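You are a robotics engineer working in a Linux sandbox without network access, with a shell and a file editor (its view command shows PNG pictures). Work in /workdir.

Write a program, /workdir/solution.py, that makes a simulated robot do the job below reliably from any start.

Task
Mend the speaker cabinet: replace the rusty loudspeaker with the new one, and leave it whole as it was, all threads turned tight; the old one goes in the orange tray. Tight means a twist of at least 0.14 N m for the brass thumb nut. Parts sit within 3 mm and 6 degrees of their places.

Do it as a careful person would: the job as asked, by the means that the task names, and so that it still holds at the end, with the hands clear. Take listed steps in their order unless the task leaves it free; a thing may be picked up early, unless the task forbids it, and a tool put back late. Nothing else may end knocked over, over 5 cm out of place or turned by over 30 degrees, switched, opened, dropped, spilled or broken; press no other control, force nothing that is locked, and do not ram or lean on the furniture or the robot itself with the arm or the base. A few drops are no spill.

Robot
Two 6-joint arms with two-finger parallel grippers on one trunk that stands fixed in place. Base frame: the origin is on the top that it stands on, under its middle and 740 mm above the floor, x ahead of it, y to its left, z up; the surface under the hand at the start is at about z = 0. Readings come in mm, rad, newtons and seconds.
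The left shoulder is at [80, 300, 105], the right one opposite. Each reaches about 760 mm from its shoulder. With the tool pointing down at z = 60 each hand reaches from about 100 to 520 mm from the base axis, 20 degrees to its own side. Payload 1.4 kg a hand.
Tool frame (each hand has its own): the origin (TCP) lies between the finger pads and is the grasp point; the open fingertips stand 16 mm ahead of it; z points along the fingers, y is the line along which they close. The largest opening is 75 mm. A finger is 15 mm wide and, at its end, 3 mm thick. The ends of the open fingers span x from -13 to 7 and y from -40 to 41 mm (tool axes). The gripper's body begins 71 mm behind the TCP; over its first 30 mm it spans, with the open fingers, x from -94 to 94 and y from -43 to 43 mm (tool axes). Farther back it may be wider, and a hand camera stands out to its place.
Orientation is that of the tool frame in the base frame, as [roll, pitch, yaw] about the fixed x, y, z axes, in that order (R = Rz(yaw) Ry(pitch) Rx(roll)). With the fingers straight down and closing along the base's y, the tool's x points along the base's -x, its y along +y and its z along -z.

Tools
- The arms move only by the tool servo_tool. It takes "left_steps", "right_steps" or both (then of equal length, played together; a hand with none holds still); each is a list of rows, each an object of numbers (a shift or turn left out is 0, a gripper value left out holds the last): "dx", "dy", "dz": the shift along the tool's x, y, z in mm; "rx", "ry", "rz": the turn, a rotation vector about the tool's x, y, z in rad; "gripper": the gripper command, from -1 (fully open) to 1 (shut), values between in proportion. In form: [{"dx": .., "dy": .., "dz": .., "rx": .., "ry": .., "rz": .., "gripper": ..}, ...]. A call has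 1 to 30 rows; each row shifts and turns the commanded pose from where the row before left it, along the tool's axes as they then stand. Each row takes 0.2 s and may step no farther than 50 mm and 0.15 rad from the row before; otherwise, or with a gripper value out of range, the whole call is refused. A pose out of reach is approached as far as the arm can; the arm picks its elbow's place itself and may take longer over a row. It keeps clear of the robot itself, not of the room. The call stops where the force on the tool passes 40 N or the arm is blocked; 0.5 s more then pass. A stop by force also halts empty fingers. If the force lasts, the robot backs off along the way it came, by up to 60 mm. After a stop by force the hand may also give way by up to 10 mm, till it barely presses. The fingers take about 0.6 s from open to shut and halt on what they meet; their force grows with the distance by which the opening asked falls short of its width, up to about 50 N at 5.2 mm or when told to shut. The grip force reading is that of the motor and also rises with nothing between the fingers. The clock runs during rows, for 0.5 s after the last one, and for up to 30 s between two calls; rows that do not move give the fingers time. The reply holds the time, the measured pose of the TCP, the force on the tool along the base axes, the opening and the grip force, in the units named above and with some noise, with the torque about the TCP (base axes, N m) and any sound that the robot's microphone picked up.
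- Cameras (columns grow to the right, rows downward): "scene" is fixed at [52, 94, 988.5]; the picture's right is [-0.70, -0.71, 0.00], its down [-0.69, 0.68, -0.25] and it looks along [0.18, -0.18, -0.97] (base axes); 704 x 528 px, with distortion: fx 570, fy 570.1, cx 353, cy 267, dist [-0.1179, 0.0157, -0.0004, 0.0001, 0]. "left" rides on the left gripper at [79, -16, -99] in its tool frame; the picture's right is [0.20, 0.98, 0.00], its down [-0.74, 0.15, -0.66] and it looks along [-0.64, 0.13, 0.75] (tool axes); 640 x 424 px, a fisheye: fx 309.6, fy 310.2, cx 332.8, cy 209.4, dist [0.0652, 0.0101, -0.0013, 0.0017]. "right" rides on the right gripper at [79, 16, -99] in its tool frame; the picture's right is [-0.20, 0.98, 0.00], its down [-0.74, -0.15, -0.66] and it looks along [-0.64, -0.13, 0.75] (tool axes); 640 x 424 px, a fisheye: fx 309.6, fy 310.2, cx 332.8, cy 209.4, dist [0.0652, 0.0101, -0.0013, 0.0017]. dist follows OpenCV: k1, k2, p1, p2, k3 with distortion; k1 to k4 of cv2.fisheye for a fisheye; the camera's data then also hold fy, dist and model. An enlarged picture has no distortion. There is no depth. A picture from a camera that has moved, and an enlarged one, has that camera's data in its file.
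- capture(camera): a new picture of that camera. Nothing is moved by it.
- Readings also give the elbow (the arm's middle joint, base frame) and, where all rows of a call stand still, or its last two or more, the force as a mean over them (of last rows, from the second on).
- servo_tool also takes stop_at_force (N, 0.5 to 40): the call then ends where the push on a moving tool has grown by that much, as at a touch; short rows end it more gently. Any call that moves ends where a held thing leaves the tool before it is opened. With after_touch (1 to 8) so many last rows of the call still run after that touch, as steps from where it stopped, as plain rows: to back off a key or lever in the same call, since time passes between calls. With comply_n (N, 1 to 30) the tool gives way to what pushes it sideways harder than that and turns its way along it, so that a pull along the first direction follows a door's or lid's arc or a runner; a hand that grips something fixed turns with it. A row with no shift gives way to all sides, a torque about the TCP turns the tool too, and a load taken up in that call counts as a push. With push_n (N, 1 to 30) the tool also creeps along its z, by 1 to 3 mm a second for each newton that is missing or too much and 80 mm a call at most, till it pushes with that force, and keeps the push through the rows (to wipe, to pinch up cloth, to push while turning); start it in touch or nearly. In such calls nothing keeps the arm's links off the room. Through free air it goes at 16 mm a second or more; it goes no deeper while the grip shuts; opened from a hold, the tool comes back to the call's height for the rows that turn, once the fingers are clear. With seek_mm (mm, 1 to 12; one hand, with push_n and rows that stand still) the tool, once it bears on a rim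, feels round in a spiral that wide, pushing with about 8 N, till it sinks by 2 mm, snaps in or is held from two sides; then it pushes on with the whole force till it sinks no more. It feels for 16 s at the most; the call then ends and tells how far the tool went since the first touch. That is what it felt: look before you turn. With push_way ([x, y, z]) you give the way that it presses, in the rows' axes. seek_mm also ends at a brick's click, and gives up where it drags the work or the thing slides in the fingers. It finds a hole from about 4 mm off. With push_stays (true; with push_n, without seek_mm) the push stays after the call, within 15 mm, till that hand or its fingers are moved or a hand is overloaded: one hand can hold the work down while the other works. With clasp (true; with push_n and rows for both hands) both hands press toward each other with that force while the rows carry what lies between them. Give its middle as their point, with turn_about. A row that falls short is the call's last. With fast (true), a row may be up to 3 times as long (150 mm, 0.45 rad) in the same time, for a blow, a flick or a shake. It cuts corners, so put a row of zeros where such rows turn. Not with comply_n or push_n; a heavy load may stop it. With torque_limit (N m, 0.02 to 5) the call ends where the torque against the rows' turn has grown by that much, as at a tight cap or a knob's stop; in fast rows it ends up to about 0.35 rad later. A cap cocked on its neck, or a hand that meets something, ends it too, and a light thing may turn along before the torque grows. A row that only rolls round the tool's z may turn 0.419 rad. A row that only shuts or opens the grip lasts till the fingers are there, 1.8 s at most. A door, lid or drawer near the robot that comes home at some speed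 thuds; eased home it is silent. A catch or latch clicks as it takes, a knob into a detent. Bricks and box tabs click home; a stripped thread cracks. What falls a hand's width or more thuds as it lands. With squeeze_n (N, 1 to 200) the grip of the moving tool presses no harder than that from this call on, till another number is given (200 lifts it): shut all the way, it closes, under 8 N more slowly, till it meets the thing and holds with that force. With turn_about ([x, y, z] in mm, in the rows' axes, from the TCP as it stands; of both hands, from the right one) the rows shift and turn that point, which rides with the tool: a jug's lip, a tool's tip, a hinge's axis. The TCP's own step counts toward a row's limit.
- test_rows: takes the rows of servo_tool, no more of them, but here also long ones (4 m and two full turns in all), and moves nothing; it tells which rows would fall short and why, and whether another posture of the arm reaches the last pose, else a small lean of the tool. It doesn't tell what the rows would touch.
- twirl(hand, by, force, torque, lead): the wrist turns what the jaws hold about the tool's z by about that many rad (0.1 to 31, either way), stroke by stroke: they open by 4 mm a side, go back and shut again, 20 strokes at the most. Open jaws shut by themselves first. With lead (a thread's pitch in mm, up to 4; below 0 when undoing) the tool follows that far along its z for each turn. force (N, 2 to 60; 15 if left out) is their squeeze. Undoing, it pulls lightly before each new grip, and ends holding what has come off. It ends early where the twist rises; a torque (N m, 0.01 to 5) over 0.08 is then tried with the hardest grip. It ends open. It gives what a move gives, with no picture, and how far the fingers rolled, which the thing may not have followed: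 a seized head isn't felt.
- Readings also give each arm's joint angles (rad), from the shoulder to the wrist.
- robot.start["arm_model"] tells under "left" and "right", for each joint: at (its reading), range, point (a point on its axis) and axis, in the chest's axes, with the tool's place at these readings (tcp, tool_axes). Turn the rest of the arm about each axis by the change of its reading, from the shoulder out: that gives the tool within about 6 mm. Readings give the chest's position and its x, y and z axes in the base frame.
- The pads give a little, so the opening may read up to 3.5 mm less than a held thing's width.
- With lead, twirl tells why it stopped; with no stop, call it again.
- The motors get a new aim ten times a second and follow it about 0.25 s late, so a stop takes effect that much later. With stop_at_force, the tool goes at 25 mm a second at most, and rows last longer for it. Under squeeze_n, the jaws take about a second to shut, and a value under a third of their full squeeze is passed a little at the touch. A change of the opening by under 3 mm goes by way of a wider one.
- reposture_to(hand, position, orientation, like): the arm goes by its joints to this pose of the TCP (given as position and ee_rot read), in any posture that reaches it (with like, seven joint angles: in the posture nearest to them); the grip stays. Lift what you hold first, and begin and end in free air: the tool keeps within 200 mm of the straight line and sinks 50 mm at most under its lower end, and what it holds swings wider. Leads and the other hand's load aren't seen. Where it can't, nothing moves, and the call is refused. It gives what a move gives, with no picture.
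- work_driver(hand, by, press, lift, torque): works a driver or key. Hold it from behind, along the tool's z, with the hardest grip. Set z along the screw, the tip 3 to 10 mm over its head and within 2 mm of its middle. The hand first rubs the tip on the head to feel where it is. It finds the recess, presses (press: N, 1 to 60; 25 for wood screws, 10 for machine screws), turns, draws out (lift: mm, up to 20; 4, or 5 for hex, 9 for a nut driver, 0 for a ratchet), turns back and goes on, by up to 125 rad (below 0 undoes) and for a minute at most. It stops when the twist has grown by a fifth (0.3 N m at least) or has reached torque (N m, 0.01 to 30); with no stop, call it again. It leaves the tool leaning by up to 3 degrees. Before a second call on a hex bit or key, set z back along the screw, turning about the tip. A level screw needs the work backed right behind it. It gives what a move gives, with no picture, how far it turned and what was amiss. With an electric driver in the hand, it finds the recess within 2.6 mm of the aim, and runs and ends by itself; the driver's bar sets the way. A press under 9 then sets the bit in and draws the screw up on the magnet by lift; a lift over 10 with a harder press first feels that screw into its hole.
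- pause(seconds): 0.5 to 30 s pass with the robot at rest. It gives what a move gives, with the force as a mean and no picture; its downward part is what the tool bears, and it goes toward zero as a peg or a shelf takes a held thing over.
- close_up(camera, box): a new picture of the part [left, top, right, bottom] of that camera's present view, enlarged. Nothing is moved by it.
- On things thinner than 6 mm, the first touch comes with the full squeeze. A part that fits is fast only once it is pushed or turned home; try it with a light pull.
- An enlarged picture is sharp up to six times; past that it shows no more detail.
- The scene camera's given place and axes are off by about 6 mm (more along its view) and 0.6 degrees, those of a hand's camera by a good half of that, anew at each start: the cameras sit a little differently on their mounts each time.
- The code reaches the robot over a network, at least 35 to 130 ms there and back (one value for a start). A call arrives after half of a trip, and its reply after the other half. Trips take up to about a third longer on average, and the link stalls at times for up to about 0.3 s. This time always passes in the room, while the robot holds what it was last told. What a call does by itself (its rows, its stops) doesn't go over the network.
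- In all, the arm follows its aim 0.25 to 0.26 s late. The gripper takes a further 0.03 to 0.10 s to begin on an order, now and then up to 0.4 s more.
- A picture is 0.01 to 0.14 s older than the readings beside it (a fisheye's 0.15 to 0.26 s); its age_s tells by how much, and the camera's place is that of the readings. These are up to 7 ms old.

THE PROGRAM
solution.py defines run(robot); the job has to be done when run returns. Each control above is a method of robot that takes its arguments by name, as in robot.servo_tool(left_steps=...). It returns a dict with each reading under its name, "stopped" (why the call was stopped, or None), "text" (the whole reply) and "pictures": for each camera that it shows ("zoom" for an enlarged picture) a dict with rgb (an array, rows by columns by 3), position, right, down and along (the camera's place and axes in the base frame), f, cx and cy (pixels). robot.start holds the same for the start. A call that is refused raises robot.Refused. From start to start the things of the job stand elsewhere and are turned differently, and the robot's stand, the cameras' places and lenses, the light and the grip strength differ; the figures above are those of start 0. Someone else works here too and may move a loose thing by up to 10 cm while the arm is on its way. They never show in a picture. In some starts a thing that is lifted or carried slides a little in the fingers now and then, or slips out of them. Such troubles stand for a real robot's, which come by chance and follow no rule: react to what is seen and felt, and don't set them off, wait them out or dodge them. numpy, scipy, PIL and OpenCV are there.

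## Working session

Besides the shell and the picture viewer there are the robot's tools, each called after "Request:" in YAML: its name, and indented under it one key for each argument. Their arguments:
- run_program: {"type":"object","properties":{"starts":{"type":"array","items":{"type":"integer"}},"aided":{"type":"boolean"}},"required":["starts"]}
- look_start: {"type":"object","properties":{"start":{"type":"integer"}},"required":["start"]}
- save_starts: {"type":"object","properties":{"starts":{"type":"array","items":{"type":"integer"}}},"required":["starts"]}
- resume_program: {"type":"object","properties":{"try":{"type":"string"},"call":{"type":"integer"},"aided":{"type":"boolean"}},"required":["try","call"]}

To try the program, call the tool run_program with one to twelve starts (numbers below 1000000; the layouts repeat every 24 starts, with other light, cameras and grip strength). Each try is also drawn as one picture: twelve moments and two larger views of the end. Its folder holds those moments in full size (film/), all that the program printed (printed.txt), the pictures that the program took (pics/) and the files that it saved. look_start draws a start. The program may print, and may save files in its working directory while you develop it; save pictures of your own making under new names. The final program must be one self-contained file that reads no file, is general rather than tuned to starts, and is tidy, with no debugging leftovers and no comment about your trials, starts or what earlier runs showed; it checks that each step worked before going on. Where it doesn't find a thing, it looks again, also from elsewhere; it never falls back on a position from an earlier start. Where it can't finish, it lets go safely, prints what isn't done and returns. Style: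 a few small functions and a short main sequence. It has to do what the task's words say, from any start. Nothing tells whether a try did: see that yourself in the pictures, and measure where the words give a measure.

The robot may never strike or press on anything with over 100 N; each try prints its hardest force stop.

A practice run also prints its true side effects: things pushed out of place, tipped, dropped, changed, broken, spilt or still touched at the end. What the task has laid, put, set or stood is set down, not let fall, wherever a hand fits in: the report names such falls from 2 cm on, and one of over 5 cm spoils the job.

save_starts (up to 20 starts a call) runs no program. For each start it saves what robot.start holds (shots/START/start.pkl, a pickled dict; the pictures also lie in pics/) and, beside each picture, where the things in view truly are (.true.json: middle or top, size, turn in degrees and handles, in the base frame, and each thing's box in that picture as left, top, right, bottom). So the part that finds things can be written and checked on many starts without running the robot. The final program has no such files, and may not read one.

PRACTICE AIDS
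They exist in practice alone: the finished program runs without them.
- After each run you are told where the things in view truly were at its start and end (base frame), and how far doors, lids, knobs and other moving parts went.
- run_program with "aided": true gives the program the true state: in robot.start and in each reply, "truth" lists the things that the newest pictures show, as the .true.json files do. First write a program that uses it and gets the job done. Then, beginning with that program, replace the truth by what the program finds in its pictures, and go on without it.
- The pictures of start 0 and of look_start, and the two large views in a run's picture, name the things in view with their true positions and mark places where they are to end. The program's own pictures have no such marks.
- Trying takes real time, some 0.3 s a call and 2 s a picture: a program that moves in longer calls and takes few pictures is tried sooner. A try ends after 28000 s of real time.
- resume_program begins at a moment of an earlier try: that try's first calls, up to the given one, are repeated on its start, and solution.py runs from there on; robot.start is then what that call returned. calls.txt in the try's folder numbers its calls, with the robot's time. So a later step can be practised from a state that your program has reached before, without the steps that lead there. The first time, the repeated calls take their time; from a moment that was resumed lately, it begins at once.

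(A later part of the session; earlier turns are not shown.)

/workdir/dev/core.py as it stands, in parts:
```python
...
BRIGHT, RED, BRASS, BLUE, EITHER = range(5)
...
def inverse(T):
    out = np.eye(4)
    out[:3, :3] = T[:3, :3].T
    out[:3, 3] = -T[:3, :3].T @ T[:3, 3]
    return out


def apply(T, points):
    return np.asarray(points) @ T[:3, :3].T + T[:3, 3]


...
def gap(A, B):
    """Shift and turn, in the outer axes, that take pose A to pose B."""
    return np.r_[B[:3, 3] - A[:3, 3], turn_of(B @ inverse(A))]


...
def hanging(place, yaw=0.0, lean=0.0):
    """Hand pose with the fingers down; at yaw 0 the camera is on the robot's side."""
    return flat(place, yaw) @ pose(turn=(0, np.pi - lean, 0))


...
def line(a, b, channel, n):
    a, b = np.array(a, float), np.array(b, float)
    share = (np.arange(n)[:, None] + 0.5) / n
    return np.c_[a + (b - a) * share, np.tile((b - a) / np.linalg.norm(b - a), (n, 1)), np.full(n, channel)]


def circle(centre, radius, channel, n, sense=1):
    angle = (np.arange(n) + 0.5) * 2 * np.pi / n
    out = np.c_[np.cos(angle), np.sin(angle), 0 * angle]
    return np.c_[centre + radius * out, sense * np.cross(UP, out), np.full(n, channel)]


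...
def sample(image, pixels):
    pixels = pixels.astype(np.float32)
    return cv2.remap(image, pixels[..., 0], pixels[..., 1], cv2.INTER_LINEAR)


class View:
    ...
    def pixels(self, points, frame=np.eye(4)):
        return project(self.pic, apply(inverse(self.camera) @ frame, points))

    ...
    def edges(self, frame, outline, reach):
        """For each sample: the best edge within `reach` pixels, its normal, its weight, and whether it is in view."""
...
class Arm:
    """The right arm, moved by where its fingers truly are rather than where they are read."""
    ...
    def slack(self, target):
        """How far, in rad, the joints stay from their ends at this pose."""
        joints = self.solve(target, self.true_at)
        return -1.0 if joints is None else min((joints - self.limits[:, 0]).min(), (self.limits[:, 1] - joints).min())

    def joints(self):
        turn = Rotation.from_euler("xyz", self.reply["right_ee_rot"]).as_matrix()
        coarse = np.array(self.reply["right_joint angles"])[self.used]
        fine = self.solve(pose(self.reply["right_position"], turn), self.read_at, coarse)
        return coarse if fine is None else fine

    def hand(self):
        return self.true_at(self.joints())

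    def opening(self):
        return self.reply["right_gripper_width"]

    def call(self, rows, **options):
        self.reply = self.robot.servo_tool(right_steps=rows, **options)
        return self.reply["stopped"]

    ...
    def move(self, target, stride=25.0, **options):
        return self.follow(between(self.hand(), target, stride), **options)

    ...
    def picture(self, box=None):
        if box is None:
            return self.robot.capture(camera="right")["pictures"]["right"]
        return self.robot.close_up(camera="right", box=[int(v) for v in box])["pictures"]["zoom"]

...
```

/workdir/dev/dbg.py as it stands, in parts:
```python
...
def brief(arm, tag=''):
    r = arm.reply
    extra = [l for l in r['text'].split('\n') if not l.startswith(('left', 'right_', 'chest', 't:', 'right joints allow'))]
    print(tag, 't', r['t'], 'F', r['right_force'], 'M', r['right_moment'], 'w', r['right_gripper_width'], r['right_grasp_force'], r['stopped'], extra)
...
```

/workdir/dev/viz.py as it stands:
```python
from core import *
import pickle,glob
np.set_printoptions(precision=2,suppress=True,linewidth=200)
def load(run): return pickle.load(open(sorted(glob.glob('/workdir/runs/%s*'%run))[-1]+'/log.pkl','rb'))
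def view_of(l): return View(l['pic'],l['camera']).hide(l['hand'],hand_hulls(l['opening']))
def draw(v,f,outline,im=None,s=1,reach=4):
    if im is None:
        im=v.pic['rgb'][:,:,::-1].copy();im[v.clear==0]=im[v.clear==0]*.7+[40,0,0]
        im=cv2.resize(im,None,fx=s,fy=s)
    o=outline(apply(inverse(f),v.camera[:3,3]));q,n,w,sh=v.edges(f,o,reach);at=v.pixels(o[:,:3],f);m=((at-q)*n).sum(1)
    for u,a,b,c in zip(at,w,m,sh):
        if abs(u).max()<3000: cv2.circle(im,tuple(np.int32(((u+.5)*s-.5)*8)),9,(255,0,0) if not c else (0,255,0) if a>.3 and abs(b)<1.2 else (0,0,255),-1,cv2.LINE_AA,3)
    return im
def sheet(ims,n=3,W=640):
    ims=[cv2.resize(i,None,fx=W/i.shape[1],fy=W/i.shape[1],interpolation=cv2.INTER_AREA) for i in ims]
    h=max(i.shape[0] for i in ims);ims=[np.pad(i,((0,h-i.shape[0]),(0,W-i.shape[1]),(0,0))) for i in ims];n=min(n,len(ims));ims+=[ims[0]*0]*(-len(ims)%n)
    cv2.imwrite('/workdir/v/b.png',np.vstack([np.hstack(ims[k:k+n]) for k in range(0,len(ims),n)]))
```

View /workdir/v/b.png

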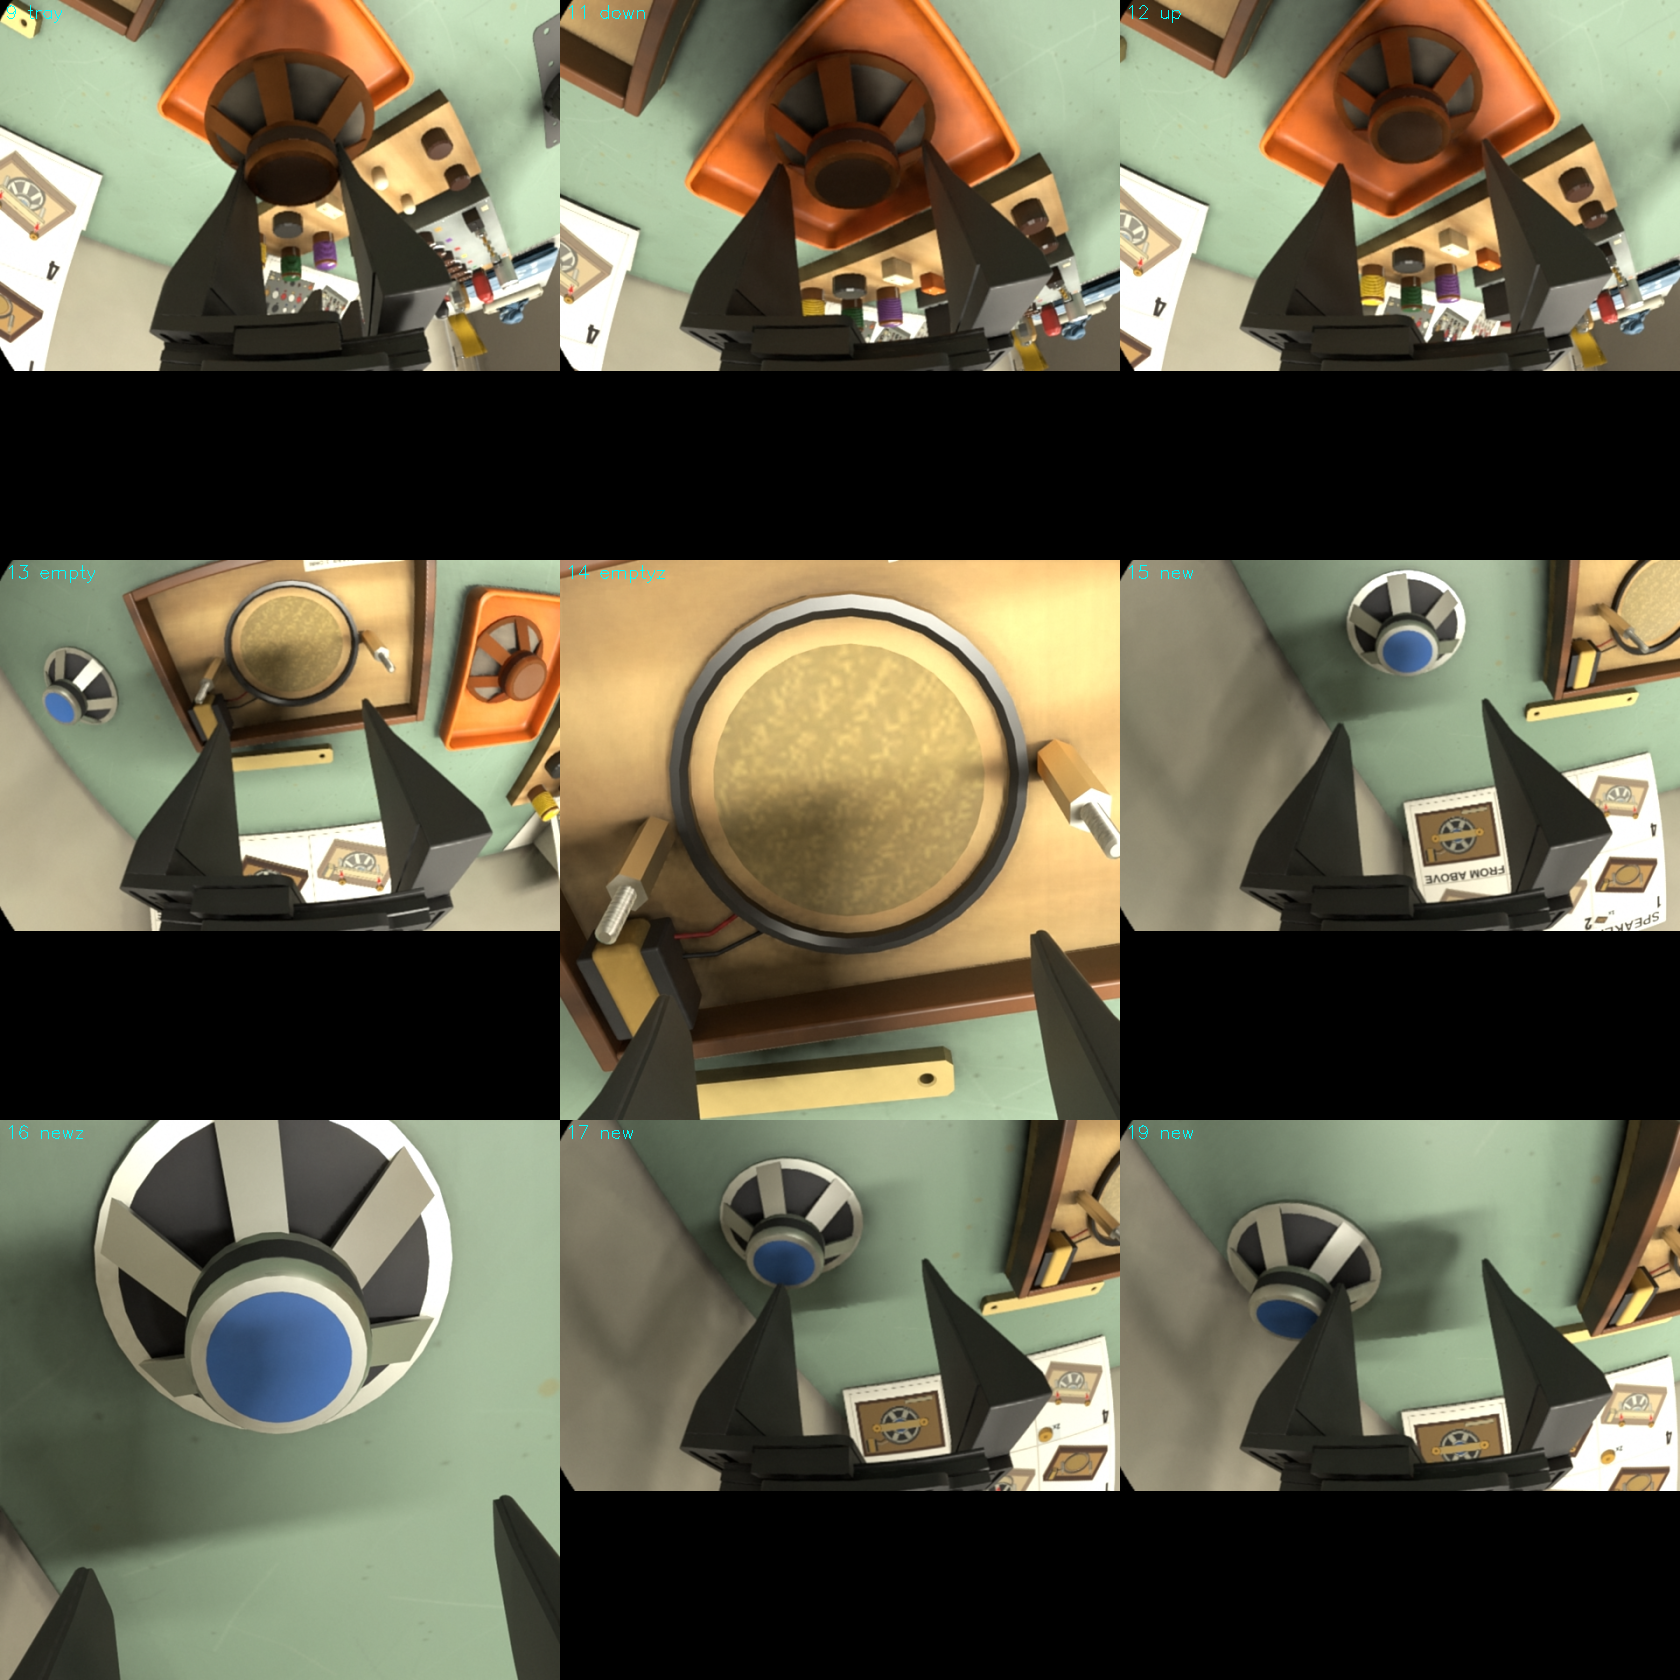

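```bash
cd /workdir/dev; cat > m1.py <<'E'
from viz import *
A=load('012'); B=load('014')
def ortho(l,F,z,ext,res=6):
    v=view_of(l); xs=np.arange(-ext[0],ext[0],1/res); ys=np.arange(ext[1],-ext[1],-1/res)
    g=np.stack([*np.meshgrid(xs,ys),np.full((len(ys),len(xs)),z)],-1)
    im=sample(l['pic']['rgb'],v.pixels(g,F))[:,:,::-1].copy()
    for k in range(-80,81,10):
        x=int((k+ext[0])*res); y=int((ext[1]-k)*res)
        cv2.line(im,(x,0),(x,8),(255,255,0)); cv2.putText(im,str(k),(x-8,20),0,.35,(255,255,0)); cv2.line(im,(0,y),(8,y),(255,255,0)); cv2.putText(im,str(k),(10,y+4),0,.35,(255,255,0))
    return im
# circles of the rusty speaker
ls=[A[20],A[23],A[27],B[5]]
V=[view_of(l) for l in ls]
def circ(r,z,near=None,reach=5):
    p=np.array([r,z,0,0.])
    for it in range(6):
        rows=[]
        for l,v in zip(ls,V):
            eye=apply(inverse(l['cab']),v.camera[:3,3]); o=circle((p[2],p[3],p[1]),p[0],EITHER,120); u=(o[:,:2]-p[2:])/p[0]
            m=np.ones(120,bool) if near is None else u@eye[:2]/np.linalg.norm(eye[:2])>near
            q,n,w,sh=v.edges(l['cab'],o[m],reach if it<3 else 3); rows.append((l,v,u[m],q,n,w))
        def res(p): return np.r_[np.concatenate([w*((v.pixels(np.c_[p[2:]+p[0]*u,np.full(len(u),p[1])],l['cab'])-q)*n).sum(1) for l,v,u,q,n,w in rows]),p[2:]/.3]
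        s=least_squares(res,p,loss='cauchy',f_scale=.7); p=s.x
    print((r,z),'->',p,np.mean(abs(s.fun)<1),np.mean(np.concatenate([x[5] for x in rows])))
circ(17,49); circ(20.5,49); circ(22,47.5,0); circ(22,44,0.2); circ(22,37,.3); circ(22,34,.3);circ(46,14.5,0); circ(41,14.5,0); circ(47,16.7,0)
sheet([ortho(A[11],A[11]['cab'],74,(80,20),8),ortho(A[7],A[7]['cab'],58,(80,20),8),ortho(A[2],A[2]['cab'],58,(80,20),8)],1,1280)
print(inverse(A[11]['cab'])@A[11]['hand'],inverse(A[7]['cab'])@A[7]['hand'])
E
python3 m1.py
```

```text
(17, 49) -> [16.95 50.21 -0.41 -0.72] 0.8589211618257261 0.57730687
(20.5, 49) -> [20.55 49.51 -0.29 -0.03] 0.7572614107883817 0.7179105
(22, 47.5) -> [21.67 45.2  -0.58 -1.  ] 0.8842975206611571 0.6815453
(22, 44) -> [21.6  45.12 -0.61 -1.03] 0.8820754716981132 0.7215857
(22, 37) -> [21.65 37.33 -0.3  -1.17] 0.673469387755102 0.91178524
(22, 34) -> [21.41 32.64 -0.47 -0.69] 0.7346938775510204 0.8003883
(46, 14.5) -> [46.29 13.76 -0.03  0.79] 0.7851239669421488 0.9041342
(41, 14.5) -> [39.6  17.01 -0.41 -1.16] 0.8966942148760331 0.38422796
(47, 16.7) -> [46.29 13.76 -0.03  0.79] 0.7851239669421488 0.9040597
[[ 1.    0.   -0.   -2.22]
 [ 0.   -1.   -0.    0.76]
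 [-0.    0.   -1.   82.56]
 [ 0.    0.    0.    1.  ]] [[ 1.    0.   -0.   -1.81]
 [ 0.   -1.   -0.    0.82]
 [-0.    0.   -1.   65.86]
 [ 0.    0.    0.    1.  ]]
```

View /workdir/v/b.png

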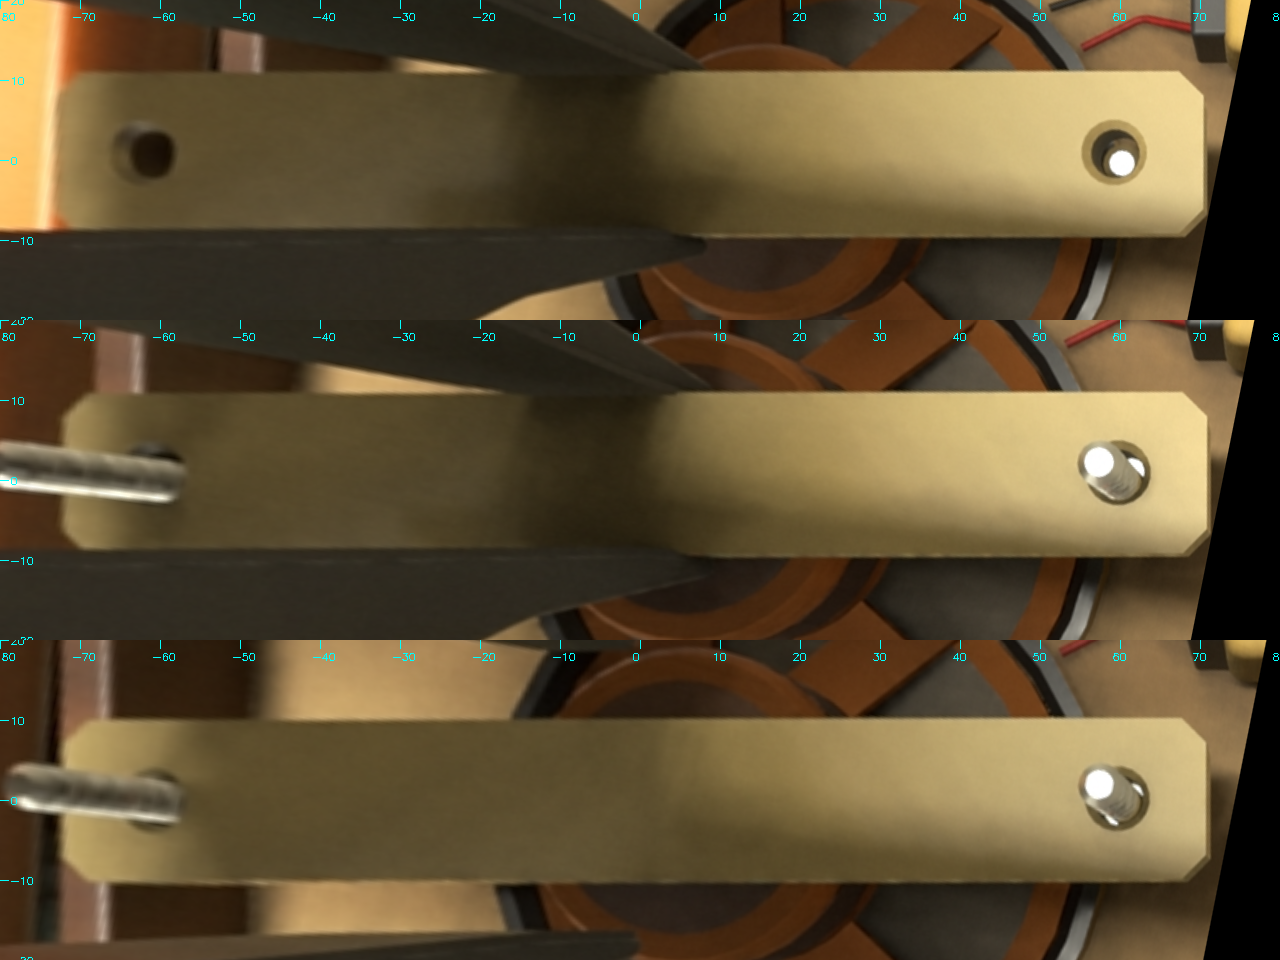

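```bash
cd /workdir/dev; cat > e6.py <<'E'
def run(robot):
    arm = Arm(robot); D = []
    T = {t['name']: t for t in robot.start['truth']}
    def snap(name, box=None, scene=False):
        r = robot.capture(camera='scene') if scene else None
        D.append(dict(name=name, q=arm.joints(), opening=arm.opening(), pic=r['pictures']['scene'] if scene else arm.picture(box)))
        if scene: T.update({t['name']: t for t in r['truth'] if t['name'] not in T})
    def go(*a):
        t = hanging(*a)
        if arm.slack(t) < .03: print('skip', a, arm.slack(t)); return False
        arm.move(t, 35); arm.call([{}])
        e = gap(arm.hand(), t)
        if arm.reply['stopped'] or np.linalg.norm(e[:3]) > 6: print(a, e); brief(arm)
        return True
    for p in [((250, -330, 160), -.4, .1), ((200, -230, 165), .5, .05), ((290, -250, 155), .1, .3)]:
        go(*p); snap('survey'); snap('fingers', [220, 120, 460, 300]); snap('scene', scene=True)
    x, y = T['speaker cabinet']['centre'][:2]
    b = np.arctan2(y + 300, x - 60); far = np.clip((np.hypot(y + 300, x - 60) - 280) / 500, 0, .25)
    for dx, dy, z, yaw, lean in [(-30, -40, 150, -.4, .1), (-30, 40, 155, 0.3, .25), (0, 30, 115, .8, 0), (0, -20, 115, 1.4, 0), (0, 0, 115, -1.1, 0), (20, -30, 110, 0, 0)]:
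        if go((x + dx, y + dy, z), b + yaw, lean + far): snap('cal')
    x, y = T['orange tray']['top'][:2]
    if go((x - 10, y - 20, 125), np.arctan2(y + 300, x - 60), .25): snap('tray')
    if 'new loudspeaker' in T:
        x, y = T['new loudspeaker']['centre'][:2]
        go((270, -300, 130), 0, .2)
        if go((x, y + 15, 125), 0, .2): snap('new')
    snap('scene', scene=True)
    pickle.dump((D, T, robot.start), open('data.pkl', 'wb'))
E
./mk core.py dbg.py e6.py
```

```text
(no output)
```

Request:
run_program:
  starts: [1,2,4,5,7,8,15,16,18,19]
  aided: true

```text
start 1: the program ran to its end; ended at 35 s after 42 calls; force stops 0; side effects: none; picture: runs/015_start1/film.png
truly, at the start (base frame, mm): speaker cabinet middle [323.0, -352.0, 36.0], turned -87.0 degrees; new loudspeaker middle [402.0, -574.0, 19.0], turned 57.0 degrees; clamp bar middle [323.0, -352.0, 53.0], turned -87.0 degrees; brass thumb nut middle [320.0, -292.0, 64.0], turned -87.0 degrees; brass thumb nut middle [326.0, -412.0, 64.0], turned -87.0 degrees; rusty loudspeaker middle [323.0, -352.0, 30.0], turned -87.0 degrees; orange tray top [285.0, -153.0, 4.0], turned -90.0 degrees; valve radio chassis middle [300.0, 270.0, 44.0], turned -90.0 degrees; valve chassis leaflet middle [634.0, 270.0, 133.0], turned -90.0 degrees; purple coil middle [412.0, 50.0, 36.0], turned -80.0 degrees; fuse plug middle [348.0, 50.0, 23.0], turned -90.0 degrees; green coil middle [476.0, 50.0, 36.0], turned -65.0 degrees; dial bulb middle [284.0, 50.0, 27.0], turned -90.0 degrees; coil block middle [350.0, 15.0, 10.0], turned -90.0 degrees; brown fluted knob middle [220.0, 50.0, 30.0], turned -90.0 degrees; black fluted knob middle [412.0, -20.0, 30.0], turned -90.0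 degrees
truly, at the end (base frame, mm): speaker cabinet middle [323.0, -352.0, 36.0], turned -87.0 degrees; new loudspeaker middle [402.0, -574.0, 19.0], turned 57.0 degrees; clamp bar middle [323.0, -352.0, 53.0], turned -87.0 degrees; brass thumb nut middle [320.0, -292.0, 64.0], turned -87.0 degrees; brass thumb nut middle [326.0, -412.0, 64.0], turned -87.0 degrees; rusty loudspeaker middle [323.0, -352.0, 30.0], turned -87.0 degrees; orange tray top [285.0, -153.0, 4.0], turned -90.0 degrees; valve radio chassis middle [300.0, 270.0, 44.0], turned -90.0 degrees; valve chassis leaflet middle [634.0, 270.0, 133.0], turned -90.0 degrees; loudspeaker leaflet middle [603.0, -410.0, 133.0], turned -86.0 degrees; purple coil middle [412.0, 50.0, 36.0], turned -80.0 degrees; fuse plug middle [348.0, 50.0, 23.0], turned -90.0 degrees; green coil middle [476.0, 50.0, 36.0], turned -65.0 degrees; dial bulb middle [284.0, 50.0, 27.0], turned -90.0 degrees; coil block middle [350.0, 15.0, 10.0], turned -90.0 degrees; brown fluted knob middle [220.0, 50.0, 30.0], turned -90.0 degrees

start 2: the program crashed; ended at 29 s after 33 calls; force stops 0; side effects: none; picture: runs/015_start2/film.png
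truly, at the start (base frame, mm): speaker cabinet middle [234.0, -351.0, 36.0], turned -97.0 degrees; new loudspeaker middle [207.0, -583.0, 19.0], turned -92.0 degrees; clamp bar middle [234.0, -351.0, 53.0], turned -97.0 degrees; brass thumb nut middle [241.0, -292.0, 64.0], turned -97.0 degrees; brass thumb nut middle [227.0, -411.0, 64.0], turned -97.0 degrees; rusty loudspeaker middle [234.0, -351.0, 30.0], turned -97.0 degrees; orange tray top [235.0, -153.0, 4.0], turned -90.0 degrees; loudspeaker leaflet middle [535.0, -303.0, 133.0], turned -89.0 degrees; valve radio chassis middle [250.0, 270.0, 44.0], turned -90.0 degrees; valve chassis leaflet middle [584.0, 270.0, 133.0], turned -90.0 degrees; orange tray middle [235.0, -153.0, 13.0], turned -90.0 degrees; green coil middle [426.0, 50.0, 36.0], turned -65.0 degrees; purple coil middle [362.0, 50.0, 36.0], turned -80.0 degrees; fuse plug middle [298.0, 50.0, 23.0], turned -90.0 degrees; yellow coil middle [426.0, -20.0, 36.0], turned -110.0 degrees; black fluted knob middle [362.0, -20.0, 30.0], turned -90.0 degrees
truly, at the end (base frame, mm): speaker cabinet middle [234.0, -351.0, 36.0], turned -97.0 degrees; new loudspeaker middle [207.0, -583.0, 19.0], turned -92.0 degrees; clamp bar middle [234.0, -351.0, 53.0], turned -97.0 degrees; brass thumb nut middle [241.0, -292.0, 64.0], turned -97.0 degrees; brass thumb nut middle [227.0, -411.0, 64.0], turned -97.0 degrees; rusty loudspeaker middle [234.0, -351.0, 30.0], turned -97.0 degrees; orange tray top [235.0, -153.0, 4.0], turned -90.0 degrees; valve radio chassis middle [250.0, 270.0, 44.0], turned -90.0 degrees; valve chassis leaflet middle [584.0, 270.0, 133.0], turned -90.0 degrees; orange tray middle [235.0, -153.0, 13.0], turned -90.0 degrees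; green coil middle [426.0, 50.0, 36.0], turned -65.0 degrees; purple coil middle [362.0, 50.0, 36.0], turned -80.0 degrees; fuse plug middle [298.0, 50.0, 23.0], turned -90.0 degrees; loudspeaker leaflet middle [535.0, -303.0, 133.0], turned -89.0 degrees; dial bulb middle [234.0, 50.0, 27.0], turned -90.0 degrees; coil block middle [300.0, 15.0, 10.0], turned -90.0 degrees
Traceback (most recent call last):
  File "solution.py", line 460, in run
    x, y = T['orange tray']['top'][:2]
           ~~~~~~~~~~~~~~~~^^^^^^^
KeyError: 'top'

start 4: the program ran to its end; ended at 37 s after 42 calls; force stops 0; side effects: none; picture: runs/015_start4/film.png
truly, at the start (base frame, mm): speaker cabinet middle [410.0, -122.0, 36.0], turned -91.0 degrees; new loudspeaker middle [166.0, -204.0, 19.0], turned 3.0 degrees; clamp bar middle [410.0, -122.0, 53.0], turned -91.0 degrees; brass thumb nut middle [411.0, -62.0, 64.0], turned -91.0 degrees; brass thumb nut middle [409.0, -182.0, 64.0], turned -91.0 degrees; rusty loudspeaker middle [410.0, -122.0, 30.0], turned -91.0 degrees; orange tray top [285.0, 97.0, 4.0], turned -90.0 degrees; purple coil middle [412.0, 300.0, 36.0], turned -80.0 degrees; fuse plug middle [348.0, 300.0, 23.0], turned -90.0 degrees; green coil middle [476.0, 300.0, 36.0], turned -65.0 degrees; black fluted knob middle [412.0, 230.0, 30.0], turned -90.0 degrees; voltage plug middle [348.0, 230.0, 23.0], turned -90.0 degrees; yellow coil middle [476.0, 230.0, 36.0], turned -110.0 degrees; coil block middle [350.0, 265.0, 10.0], turned -90.0 degrees; dial bulb middle [284.0, 300.0, 27.0], turned -90.0 degrees; dial bulb middle [284.0, 230.0, 27.0], turned -90.0 degrees
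truly, at the end (base frame, mm): speaker cabinet middle [410.0, -122.0, 36.0], turned -91.0 degrees; new loudspeaker middle [166.0, -204.0, 19.0], turned 3.0 degrees; clamp bar middle [410.0, -122.0, 53.0], turned -91.0 degrees; brass thumb nut middle [411.0, -62.0, 64.0], turned -91.0 degrees; brass thumb nut middle [409.0, -182.0, 64.0], turned -91.0 degrees; rusty loudspeaker middle [410.0, -122.0, 30.0], turned -91.0 degrees; orange tray top [285.0, 97.0, 4.0], turned -90.0 degrees; purple coil middle [412.0, 300.0, 36.0], turned -80.0 degrees; fuse plug middle [348.0, 300.0, 23.0], turned -90.0 degrees; green coil middle [476.0, 300.0, 36.0], turned -65.0 degrees; black fluted knob middle [412.0, 230.0, 30.0], turned -90.0 degrees; voltage plug middle [348.0, 230.0, 23.0], turned -90.0 degrees; yellow coil middle [476.0, 230.0, 36.0], turned -110.0 degrees; coil block middle [350.0, 265.0, 10.0], turned -90.0 degrees; dial bulb middle [284.0, 300.0, 27.0], turned -90.0 degrees; dial bulb middle [284.0, 230.0, 27.0], turned -90.0 degrees

start 5: the program crashed; ended at 29 s after 33 calls; force stops 0; side effects: none; picture: runs/015_start5/film.png
truly, at the start (base frame, mm): speaker cabinet middle [364.0, -401.0, 36.0], turned -77.0 degrees; new loudspeaker middle [145.0, -564.0, 19.0], turned 173.0 degrees; clamp bar middle [364.0, -401.0, 53.0], turned -77.0 degrees; brass thumb nut middle [350.0, -342.0, 64.0], turned -77.0 degrees; brass thumb nut middle [378.0, -459.0, 64.0], turned -77.0 degrees; rusty loudspeaker middle [364.0, -401.0, 30.0], turned -77.0 degrees; orange tray top [235.0, -153.0, 4.0], turned -90.0 degrees; valve radio chassis middle [250.0, 270.0, 44.0], turned -90.0 degrees; valve chassis leaflet middle [584.0,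 270.0, 133.0], turned -90.0 degrees; loudspeaker leaflet middle [584.0, -340.0, 133.0], turned -90.0 degrees; orange tray middle [235.0, -153.0, 13.0], turned -90.0 degrees; green coil middle [426.0, 50.0, 36.0], turned -65.0 degrees; purple coil middle [362.0, 50.0, 36.0], turned -80.0 degrees; fuse plug middle [298.0, 50.0, 23.0], turned -90.0 degrees; yellow coil middle [426.0, -20.0, 36.0], turned -110.0 degrees; black fluted knob middle [362.0, -20.0, 30.0], turned -90.0 degrees
truly, at the end (base frame, mm): speaker cabinet middle [364.0, -401.0, 36.0], turned -77.0 degrees; new loudspeaker middle [145.0, -564.0, 19.0], turned 173.0 degrees; clamp bar middle [364.0, -401.0, 53.0], turned -77.0 degrees; brass thumb nut middle [350.0, -342.0, 64.0], turned -77.0 degrees; brass thumb nut middle [378.0, -459.0, 64.0], turned -77.0 degrees; rusty loudspeaker middle [364.0, -401.0, 30.0], turned -77.0 degrees; orange tray top [235.0, -153.0, 4.0], turned -90.0 degrees; valve radio chassis middle [250.0, 270.0, 44.0], turned -90.0 degrees; valve chassis leaflet middle [584.0, 270.0, 133.0], turned -90.0 degrees; loudspeaker leaflet middle [584.0, -340.0, 133.0], turned -90.0 degrees; green coil middle [426.0, 50.0, 36.0], turned -65.0 degrees; purple coil middle [362.0, 50.0, 36.0], turned -80.0 degrees; fuse plug middle [298.0, 50.0, 23.0], turned -90.0 degrees; dial bulb middle [234.0, 50.0, 27.0], turned -90.0 degrees; coil block middle [300.0, 15.0, 10.0], turned -90.0 degrees; orange tray middle [235.0, -153.0, 13.0], turned -90.0 degrees
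Traceback (most recent call last):
  File "solution.py", line 460, in run
    x, y = T['orange tray']['top'][:2]
           ~~~~~~~~~~~~~~~~^^^^^^^
KeyError: 'top'

start 7: the program crashed; ended at 27 s after 33 calls; force stops 0; side effects: none; picture: runs/015_start7/film.png
truly, at the start (base frame, mm): speaker cabinet middle [253.0, -363.0, 36.0], turned -77.0 degrees; new loudspeaker middle [193.0, -569.0, 19.0], turned -61.0 degrees; clamp bar middle [253.0, -363.0, 53.0], turned -77.0 degrees; brass thumb nut middle [239.0, -304.0, 64.0], turned -77.0 degrees; brass thumb nut middle [266.0, -421.0, 64.0], turned -77.0 degrees; rusty loudspeaker middle [253.0, -363.0, 30.0], turned -77.0 degrees; orange tray top [235.0, -153.0, 4.0], turned -90.0 degrees; loudspeaker leaflet middle [539.0, -408.0, 133.0], turned -97.0 degrees; valve radio chassis middle [250.0, 270.0, 44.0], turned -90.0 degrees; valve chassis leaflet middle [584.0, 270.0, 133.0], turned -90.0 degrees; orange tray middle [235.0, -153.0, 13.0], turned -90.0 degrees; green coil middle [426.0, 50.0, 36.0], turned -65.0 degrees; purple coil middle [362.0, 50.0, 36.0], turned -80.0 degrees; fuse plug middle [298.0, 50.0, 23.0], turned -90.0 degrees; yellow coil middle [426.0, -20.0, 36.0], turned -110.0 degrees; black fluted knob middle [362.0, -20.0, 30.0], turned -90.0 degrees
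truly, at the end (base frame, mm): speaker cabinet middle [253.0, -363.0, 36.0], turned -77.0 degrees; new loudspeaker middle [193.0, -569.0, 19.0], turned -61.0 degrees; clamp bar middle [253.0, -363.0, 53.0], turned -77.0 degrees; brass thumb nut middle [239.0, -304.0, 64.0], turned -77.0 degrees; brass thumb nut middle [266.0, -421.0, 64.0], turned -77.0 degrees; rusty loudspeaker middle [253.0, -363.0, 30.0], turned -77.0 degrees; orange tray top [235.0, -153.0, 4.0], turned -90.0 degrees; valve radio chassis middle [250.0, 270.0, 44.0], turned -90.0 degrees; valve chassis leaflet middle [584.0, 270.0, 133.0], turned -90.0 degrees; loudspeaker leaflet middle [539.0, -408.0, 133.0], turned -97.0 degrees; orange tray middle [235.0, -153.0, 13.0], turned -90.0 degrees; green coil middle [426.0, 50.0, 36.0], turned -65.0 degrees; purple coil middle [362.0, 50.0, 36.0], turned -80.0 degrees; fuse plug middle [298.0, 50.0, 23.0], turned -90.0 degrees; dial bulb middle [234.0, 50.0, 27.0], turned -90.0 degrees; coil block middle [300.0, 15.0, 10.0], turned -90.0 degrees
Traceback (most recent call last):
  File "solution.py", line 460, in run
    x, y = T['orange tray']['top'][:2]
           ~~~~~~~~~~~~~~~~^^^^^^^
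KeyError: 'top'

start 8: the program crashed; ended at 27 s after 33 calls; force stops 0; side effects: none; picture: runs/015_start8/film.png
truly, at the start (base frame, mm): speaker cabinet middle [386.0, -307.0, 36.0], turned -97.0 degrees; new loudspeaker middle [150.0, -505.0, 19.0], turned -53.0 degrees; clamp bar middle [386.0, -307.0, 53.0], turned -97.0 degrees; brass thumb nut middle [393.0, -247.0, 64.0], turned -97.0 degrees; brass thumb nut middle [379.0, -366.0, 64.0], turned -97.0 degrees; rusty loudspeaker middle [386.0, -307.0, 30.0], turned -97.0 degrees; orange tray top [285.0, -103.0, 4.0], turned -90.0 degrees; valve radio chassis middle [300.0, 320.0, 44.0], turned -90.0 degrees; purple coil middle [412.0, 100.0, 36.0], turned -80.0 degrees; loudspeaker leaflet middle [614.0, -334.0, 133.0], turned -90.0 degrees; fuse plug middle [348.0, 100.0, 23.0], turned -90.0 degrees; green coil middle [476.0, 100.0, 36.0], turned -65.0 degrees; valve chassis leaflet middle [634.0, 320.0, 133.0], turned -90.0 degrees; dial bulb middle [284.0, 100.0, 27.0], turned -90.0 degrees; orange tray middle [285.0, -103.0, 13.0], turned -90.0 degrees; coil block middle [350.0, 65.0, 10.0], turned -90.0 degrees
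truly, at the end (base frame, mm): speaker cabinet middle [386.0, -307.0, 36.0], turned -97.0 degrees; new loudspeaker middle [150.0, -505.0, 19.0], turned -53.0 degrees; clamp bar middle [386.0, -307.0, 53.0], turned -97.0 degrees; brass thumb nut middle [393.0, -247.0, 64.0], turned -97.0 degrees; brass thumb nut middle [379.0, -366.0, 64.0], turned -97.0 degrees; rusty loudspeaker middle [386.0, -307.0, 30.0], turned -97.0 degrees; orange tray top [285.0, -103.0, 4.0], turned -90.0 degrees; valve radio chassis middle [300.0, 320.0, 44.0], turned -90.0 degrees; loudspeaker leaflet middle [614.0, -334.0, 133.0], turned -90.0 degrees; purple coil middle [412.0, 100.0, 36.0], turned -80.0 degrees; fuse plug middle [348.0, 100.0, 23.0], turned -90.0 degrees; green coil middle [476.0, 100.0, 36.0], turned -65.0 degrees; valve chassis leaflet middle [634.0, 320.0, 133.0], turned -90.0 degrees; dial bulb middle [284.0, 100.0, 27.0], turned -90.0 degrees; coil block middle [350.0, 65.0, 10.0], turned -90.0 degrees; orange tray middle [285.0, -103.0, 13.0], turned -90.0 degrees
Traceback (most recent call last):
  File "solution.py", line 460, in run
    x, y = T['orange tray']['top'][:2]
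           ~~~~~~~~~~~~~~~~^^^^^^^
KeyError: 'top'

start 15: the program ran to its end; ended at 38 s after 42 calls; force stops 0; side effects: none; picture: runs/015_start15/film.png
truly, at the start (base frame, mm): speaker cabinet middle [254.0, -156.0, 36.0], turned -116.0 degrees; new loudspeaker middle [238.0, -372.0, 19.0], turned 159.0 degrees; clamp bar middle [254.0, -156.0, 53.0], turned -116.0 degrees; brass thumb nut middle [280.0, -102.0, 64.0], turned -116.0 degrees; brass thumb nut middle [227.0, -209.0, 64.0], turned -116.0 degrees; rusty loudspeaker middle [254.0, -156.0, 30.0], turned -116.0 degrees; orange tray top [285.0, 97.0, 4.0], turned -90.0 degrees; purple coil middle [412.0, 300.0, 36.0], turned -80.0 degrees; fuse plug middle [348.0, 300.0, 23.0], turned -90.0 degrees; green coil middle [476.0, 300.0, 36.0], turned -65.0 degrees; black fluted knob middle [412.0, 230.0, 30.0], turned -90.0 degrees; voltage plug middle [348.0, 230.0, 23.0], turned -90.0 degrees; yellow coil middle [476.0, 230.0, 36.0], turned -110.0 degrees; coil block middle [350.0, 265.0, 10.0], turned -90.0 degrees; dial bulb middle [284.0, 300.0, 27.0], turned -90.0 degrees; dial bulb middle [284.0, 230.0, 27.0], turned -90.0 degrees
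truly, at the end (base frame, mm): speaker cabinet middle [254.0, -156.0, 36.0], turned -116.0 degrees; new loudspeaker middle [238.0, -372.0, 19.0], turned 159.0 degrees; clamp bar middle [254.0, -156.0, 53.0], turned -116.0 degrees; brass thumb nut middle [280.0, -102.0, 64.0], turned -116.0 degrees; brass thumb nut middle [227.0, -209.0, 64.0], turned -116.0 degrees; rusty loudspeaker middle [254.0, -156.0, 30.0], turned -116.0 degrees; orange tray top [285.0, 97.0, 4.0], turned -90.0 degrees; purple coil middle [412.0, 300.0, 36.0], turned -80.0 degrees; fuse plug middle [348.0, 300.0, 23.0], turned -90.0 degrees; green coil middle [476.0, 300.0, 36.0], turned -65.0 degrees; black fluted knob middle [412.0, 230.0, 30.0], turned -90.0 degrees; voltage plug middle [348.0, 230.0, 23.0], turned -90.0 degrees; yellow coil middle [476.0, 230.0, 36.0], turned -110.0 degrees; coil block middle [350.0, 265.0, 10.0], turned -90.0 degrees; dial bulb middle [284.0, 300.0, 27.0], turned -90.0 degrees; dial bulb middle [284.0, 230.0, 27.0], turned -90.0 degrees

start 16: the program ran to its end; ended at 35 s after 42 calls; force stops 0; side effects: none; picture: runs/015_start16/film.png
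truly, at the start (base frame, mm): speaker cabinet middle [211.0, -116.0, 36.0], turned -76.0 degrees; new loudspeaker middle [364.0, -330.0, 19.0], turned -82.0 degrees; clamp bar middle [211.0, -116.0, 53.0], turned -76.0 degrees; brass thumb nut middle [196.0, -57.0, 64.0], turned -76.0 degrees; brass thumb nut middle [225.0, -174.0, 64.0], turned -76.0 degrees; rusty loudspeaker middle [211.0, -116.0, 30.0], turned -76.0 degrees; orange tray top [285.0, 97.0, 4.0], turned -90.0 degrees; purple coil middle [412.0, 300.0, 36.0], turned -80.0 degrees; fuse plug middle [348.0, 300.0, 23.0], turned -90.0 degrees; green coil middle [476.0, 300.0, 36.0], turned -65.0 degrees; black fluted knob middle [412.0, 230.0, 30.0], turned -90.0 degrees; voltage plug middle [348.0, 230.0, 23.0], turned -90.0 degrees; yellow coil middle [476.0, 230.0, 36.0], turned -110.0 degrees; coil block middle [350.0, 265.0, 10.0], turned -90.0 degrees; dial bulb middle [284.0, 300.0, 27.0], turned -90.0 degrees; dial bulb middle [284.0, 230.0, 27.0], turned -90.0 degrees
truly, at the end (base frame, mm): speaker cabinet middle [211.0, -116.0, 36.0], turned -76.0 degrees; new loudspeaker middle [364.0, -330.0, 19.0], turned -82.0 degrees; clamp bar middle [211.0, -116.0, 53.0], turned -76.0 degrees; brass thumb nut middle [196.0, -57.0, 64.0], turned -76.0 degrees; brass thumb nut middle [225.0, -174.0, 64.0], turned -76.0 degrees; rusty loudspeaker middle [211.0, -116.0, 30.0], turned -76.0 degrees; orange tray top [285.0, 97.0, 4.0], turned -90.0 degrees; purple coil middle [412.0, 300.0, 36.0], turned -80.0 degrees; fuse plug middle [348.0, 300.0, 23.0], turned -90.0 degrees; green coil middle [476.0, 300.0, 36.0], turned -65.0 degrees; black fluted knob middle [412.0, 230.0, 30.0], turned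 -90.0 degrees; voltage plug middle [348.0, 230.0, 23.0], turned -90.0 degrees; yellow coil middle [476.0, 230.0, 36.0], turned -110.0 degrees; coil block middle [350.0, 265.0, 10.0], turned -90.0 degrees; dial bulb middle [284.0, 300.0, 27.0], turned -90.0 degrees; dial bulb middle [284.0, 230.0, 27.0], turned -90.0 degrees

start 18: the program ran to its end; ended at 33 s after 42 calls; force stops 0; side effects: none; picture: runs/015_start18/film.png
truly, at the start (base frame, mm): speaker cabinet middle [346.0, -202.0, 36.0], turned -102.0 degrees; new loudspeaker middle [201.0, -398.0, 19.0], turned 67.0 degrees; clamp bar middle [346.0, -202.0, 53.0], turned -102.0 degrees; brass thumb nut middle [359.0, -143.0, 64.0], turned -102.0 degrees; brass thumb nut middle [334.0, -261.0, 64.0], turned -102.0 degrees; rusty loudspeaker middle [346.0, -202.0, 30.0], turned -102.0 degrees; orange tray top [285.0, -3.0, 4.0], turned -90.0 degrees; purple coil middle [412.0, 200.0, 36.0], turned -80.0 degrees; fuse plug middle [348.0, 200.0, 23.0], turned -90.0 degrees; green coil middle [476.0, 200.0, 36.0], turned -65.0 degrees; valve radio chassis middle [300.0, 420.0, 44.0], turned -90.0 degrees; dial bulb middle [284.0, 200.0, 27.0], turned -90.0 degrees; coil block middle [350.0, 165.0, 10.0], turned -90.0 degrees; black fluted knob middle [412.0, 130.0, 30.0], turned -90.0 degrees; voltage plug middle [348.0, 130.0, 23.0], turned -90.0 degrees; yellow coil middle [476.0, 130.0, 36.0], turned -110.0 degrees
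truly, at the end (base frame, mm): speaker cabinet middle [346.0, -202.0, 36.0], turned -102.0 degrees; new loudspeaker middle [201.0, -398.0, 19.0], turned 67.0 degrees; clamp bar middle [346.0, -202.0, 53.0], turned -102.0 degrees; brass thumb nut middle [359.0, -143.0, 64.0], turned -102.0 degrees; brass thumb nut middle [334.0, -261.0, 64.0], turned -102.0 degrees; rusty loudspeaker middle [346.0, -202.0, 30.0], turned -102.0 degrees; orange tray top [285.0, -3.0, 4.0], turned -90.0 degrees; purple coil middle [412.0, 200.0, 36.0], turned -80.0 degrees; fuse plug middle [348.0, 200.0, 23.0], turned -90.0 degrees; green coil middle [476.0, 200.0, 36.0], turned -65.0 degrees; valve radio chassis middle [300.0, 420.0, 44.0], turned -90.0 degrees; dial bulb middle [284.0, 200.0, 27.0], turned -90.0 degrees; coil block middle [350.0, 165.0, 10.0], turned -90.0 degrees; black fluted knob middle [412.0, 130.0, 30.0], turned -90.0 degrees; voltage plug middle [348.0, 130.0, 23.0], turned -90.0 degrees; yellow coil middle [476.0, 130.0, 36.0], turned -110.0 degrees

start 19: the program crashed; ended at 29 s after 33 calls; force stops 0; side effects: none; picture: runs/015_start19/film.png
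truly, at the start (base frame, mm): speaker cabinet middle [273.0, -292.0, 36.0], turned -93.0 degrees; new loudspeaker middle [152.0, -484.0, 19.0], turned -124.0 degrees; clamp bar middle [273.0, -292.0, 53.0], turned -93.0 degrees; brass thumb nut middle [276.0, -232.0, 64.0], turned -93.0 degrees; brass thumb nut middle [269.0, -352.0, 64.0], turned -93.0 degrees; rusty loudspeaker middle [273.0, -292.0, 30.0], turned -93.0 degrees; orange tray top [285.0, -103.0, 4.0], turned -90.0 degrees; valve radio chassis middle [300.0, 320.0, 44.0], turned -90.0 degrees; loudspeaker leaflet middle [534.0, -340.0, 133.0], turned -78.0 degrees; purple coil middle [412.0, 100.0, 36.0], turned -80.0 degrees; fuse plug middle [348.0, 100.0, 23.0], turned -90.0 degrees; green coil middle [476.0, 100.0, 36.0], turned -65.0 degrees; valve chassis leaflet middle [634.0, 320.0, 133.0], turned -90.0 degrees; dial bulb middle [284.0, 100.0, 27.0], turned -90.0 degrees; orange tray middle [285.0, -103.0, 13.0], turned -90.0 degrees; coil block middle [350.0, 65.0, 10.0], turned -90.0 degrees
truly, at the end (base frame, mm): speaker cabinet middle [273.0, -292.0, 36.0], turned -93.0 degrees; new loudspeaker middle [152.0, -484.0, 19.0], turned -124.0 degrees; clamp bar middle [273.0, -292.0, 53.0], turned -93.0 degrees; brass thumb nut middle [276.0, -232.0, 64.0], turned -93.0 degrees; brass thumb nut middle [269.0, -352.0, 64.0], turned -93.0 degrees; rusty loudspeaker middle [273.0, -292.0, 30.0], turned -93.0 degrees; orange tray top [285.0, -103.0, 4.0], turned -90.0 degrees; valve radio chassis middle [300.0, 320.0, 44.0], turned -90.0 degrees; purple coil middle [412.0, 100.0, 36.0], turned -80.0 degrees; fuse plug middle [348.0, 100.0, 23.0], turned -90.0 degrees; green coil middle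 [476.0, 100.0, 36.0], turned -65.0 degrees; valve chassis leaflet middle [634.0, 320.0, 133.0], turned -90.0 degrees; loudspeaker leaflet middle [534.0, -340.0, 133.0], turned -78.0 degrees; orange tray middle [285.0, -103.0, 13.0], turned -90.0 degrees; dial bulb middle [284.0, 100.0, 27.0], turned -90.0 degrees; coil block middle [350.0, 65.0, 10.0], turned -90.0 degrees
Traceback (most recent call last):
  File "solution.py", line 460, in run
    x, y = T['orange tray']['top'][:2]
           ~~~~~~~~~~~~~~~~^^^^^^^
KeyError: 'top'
```

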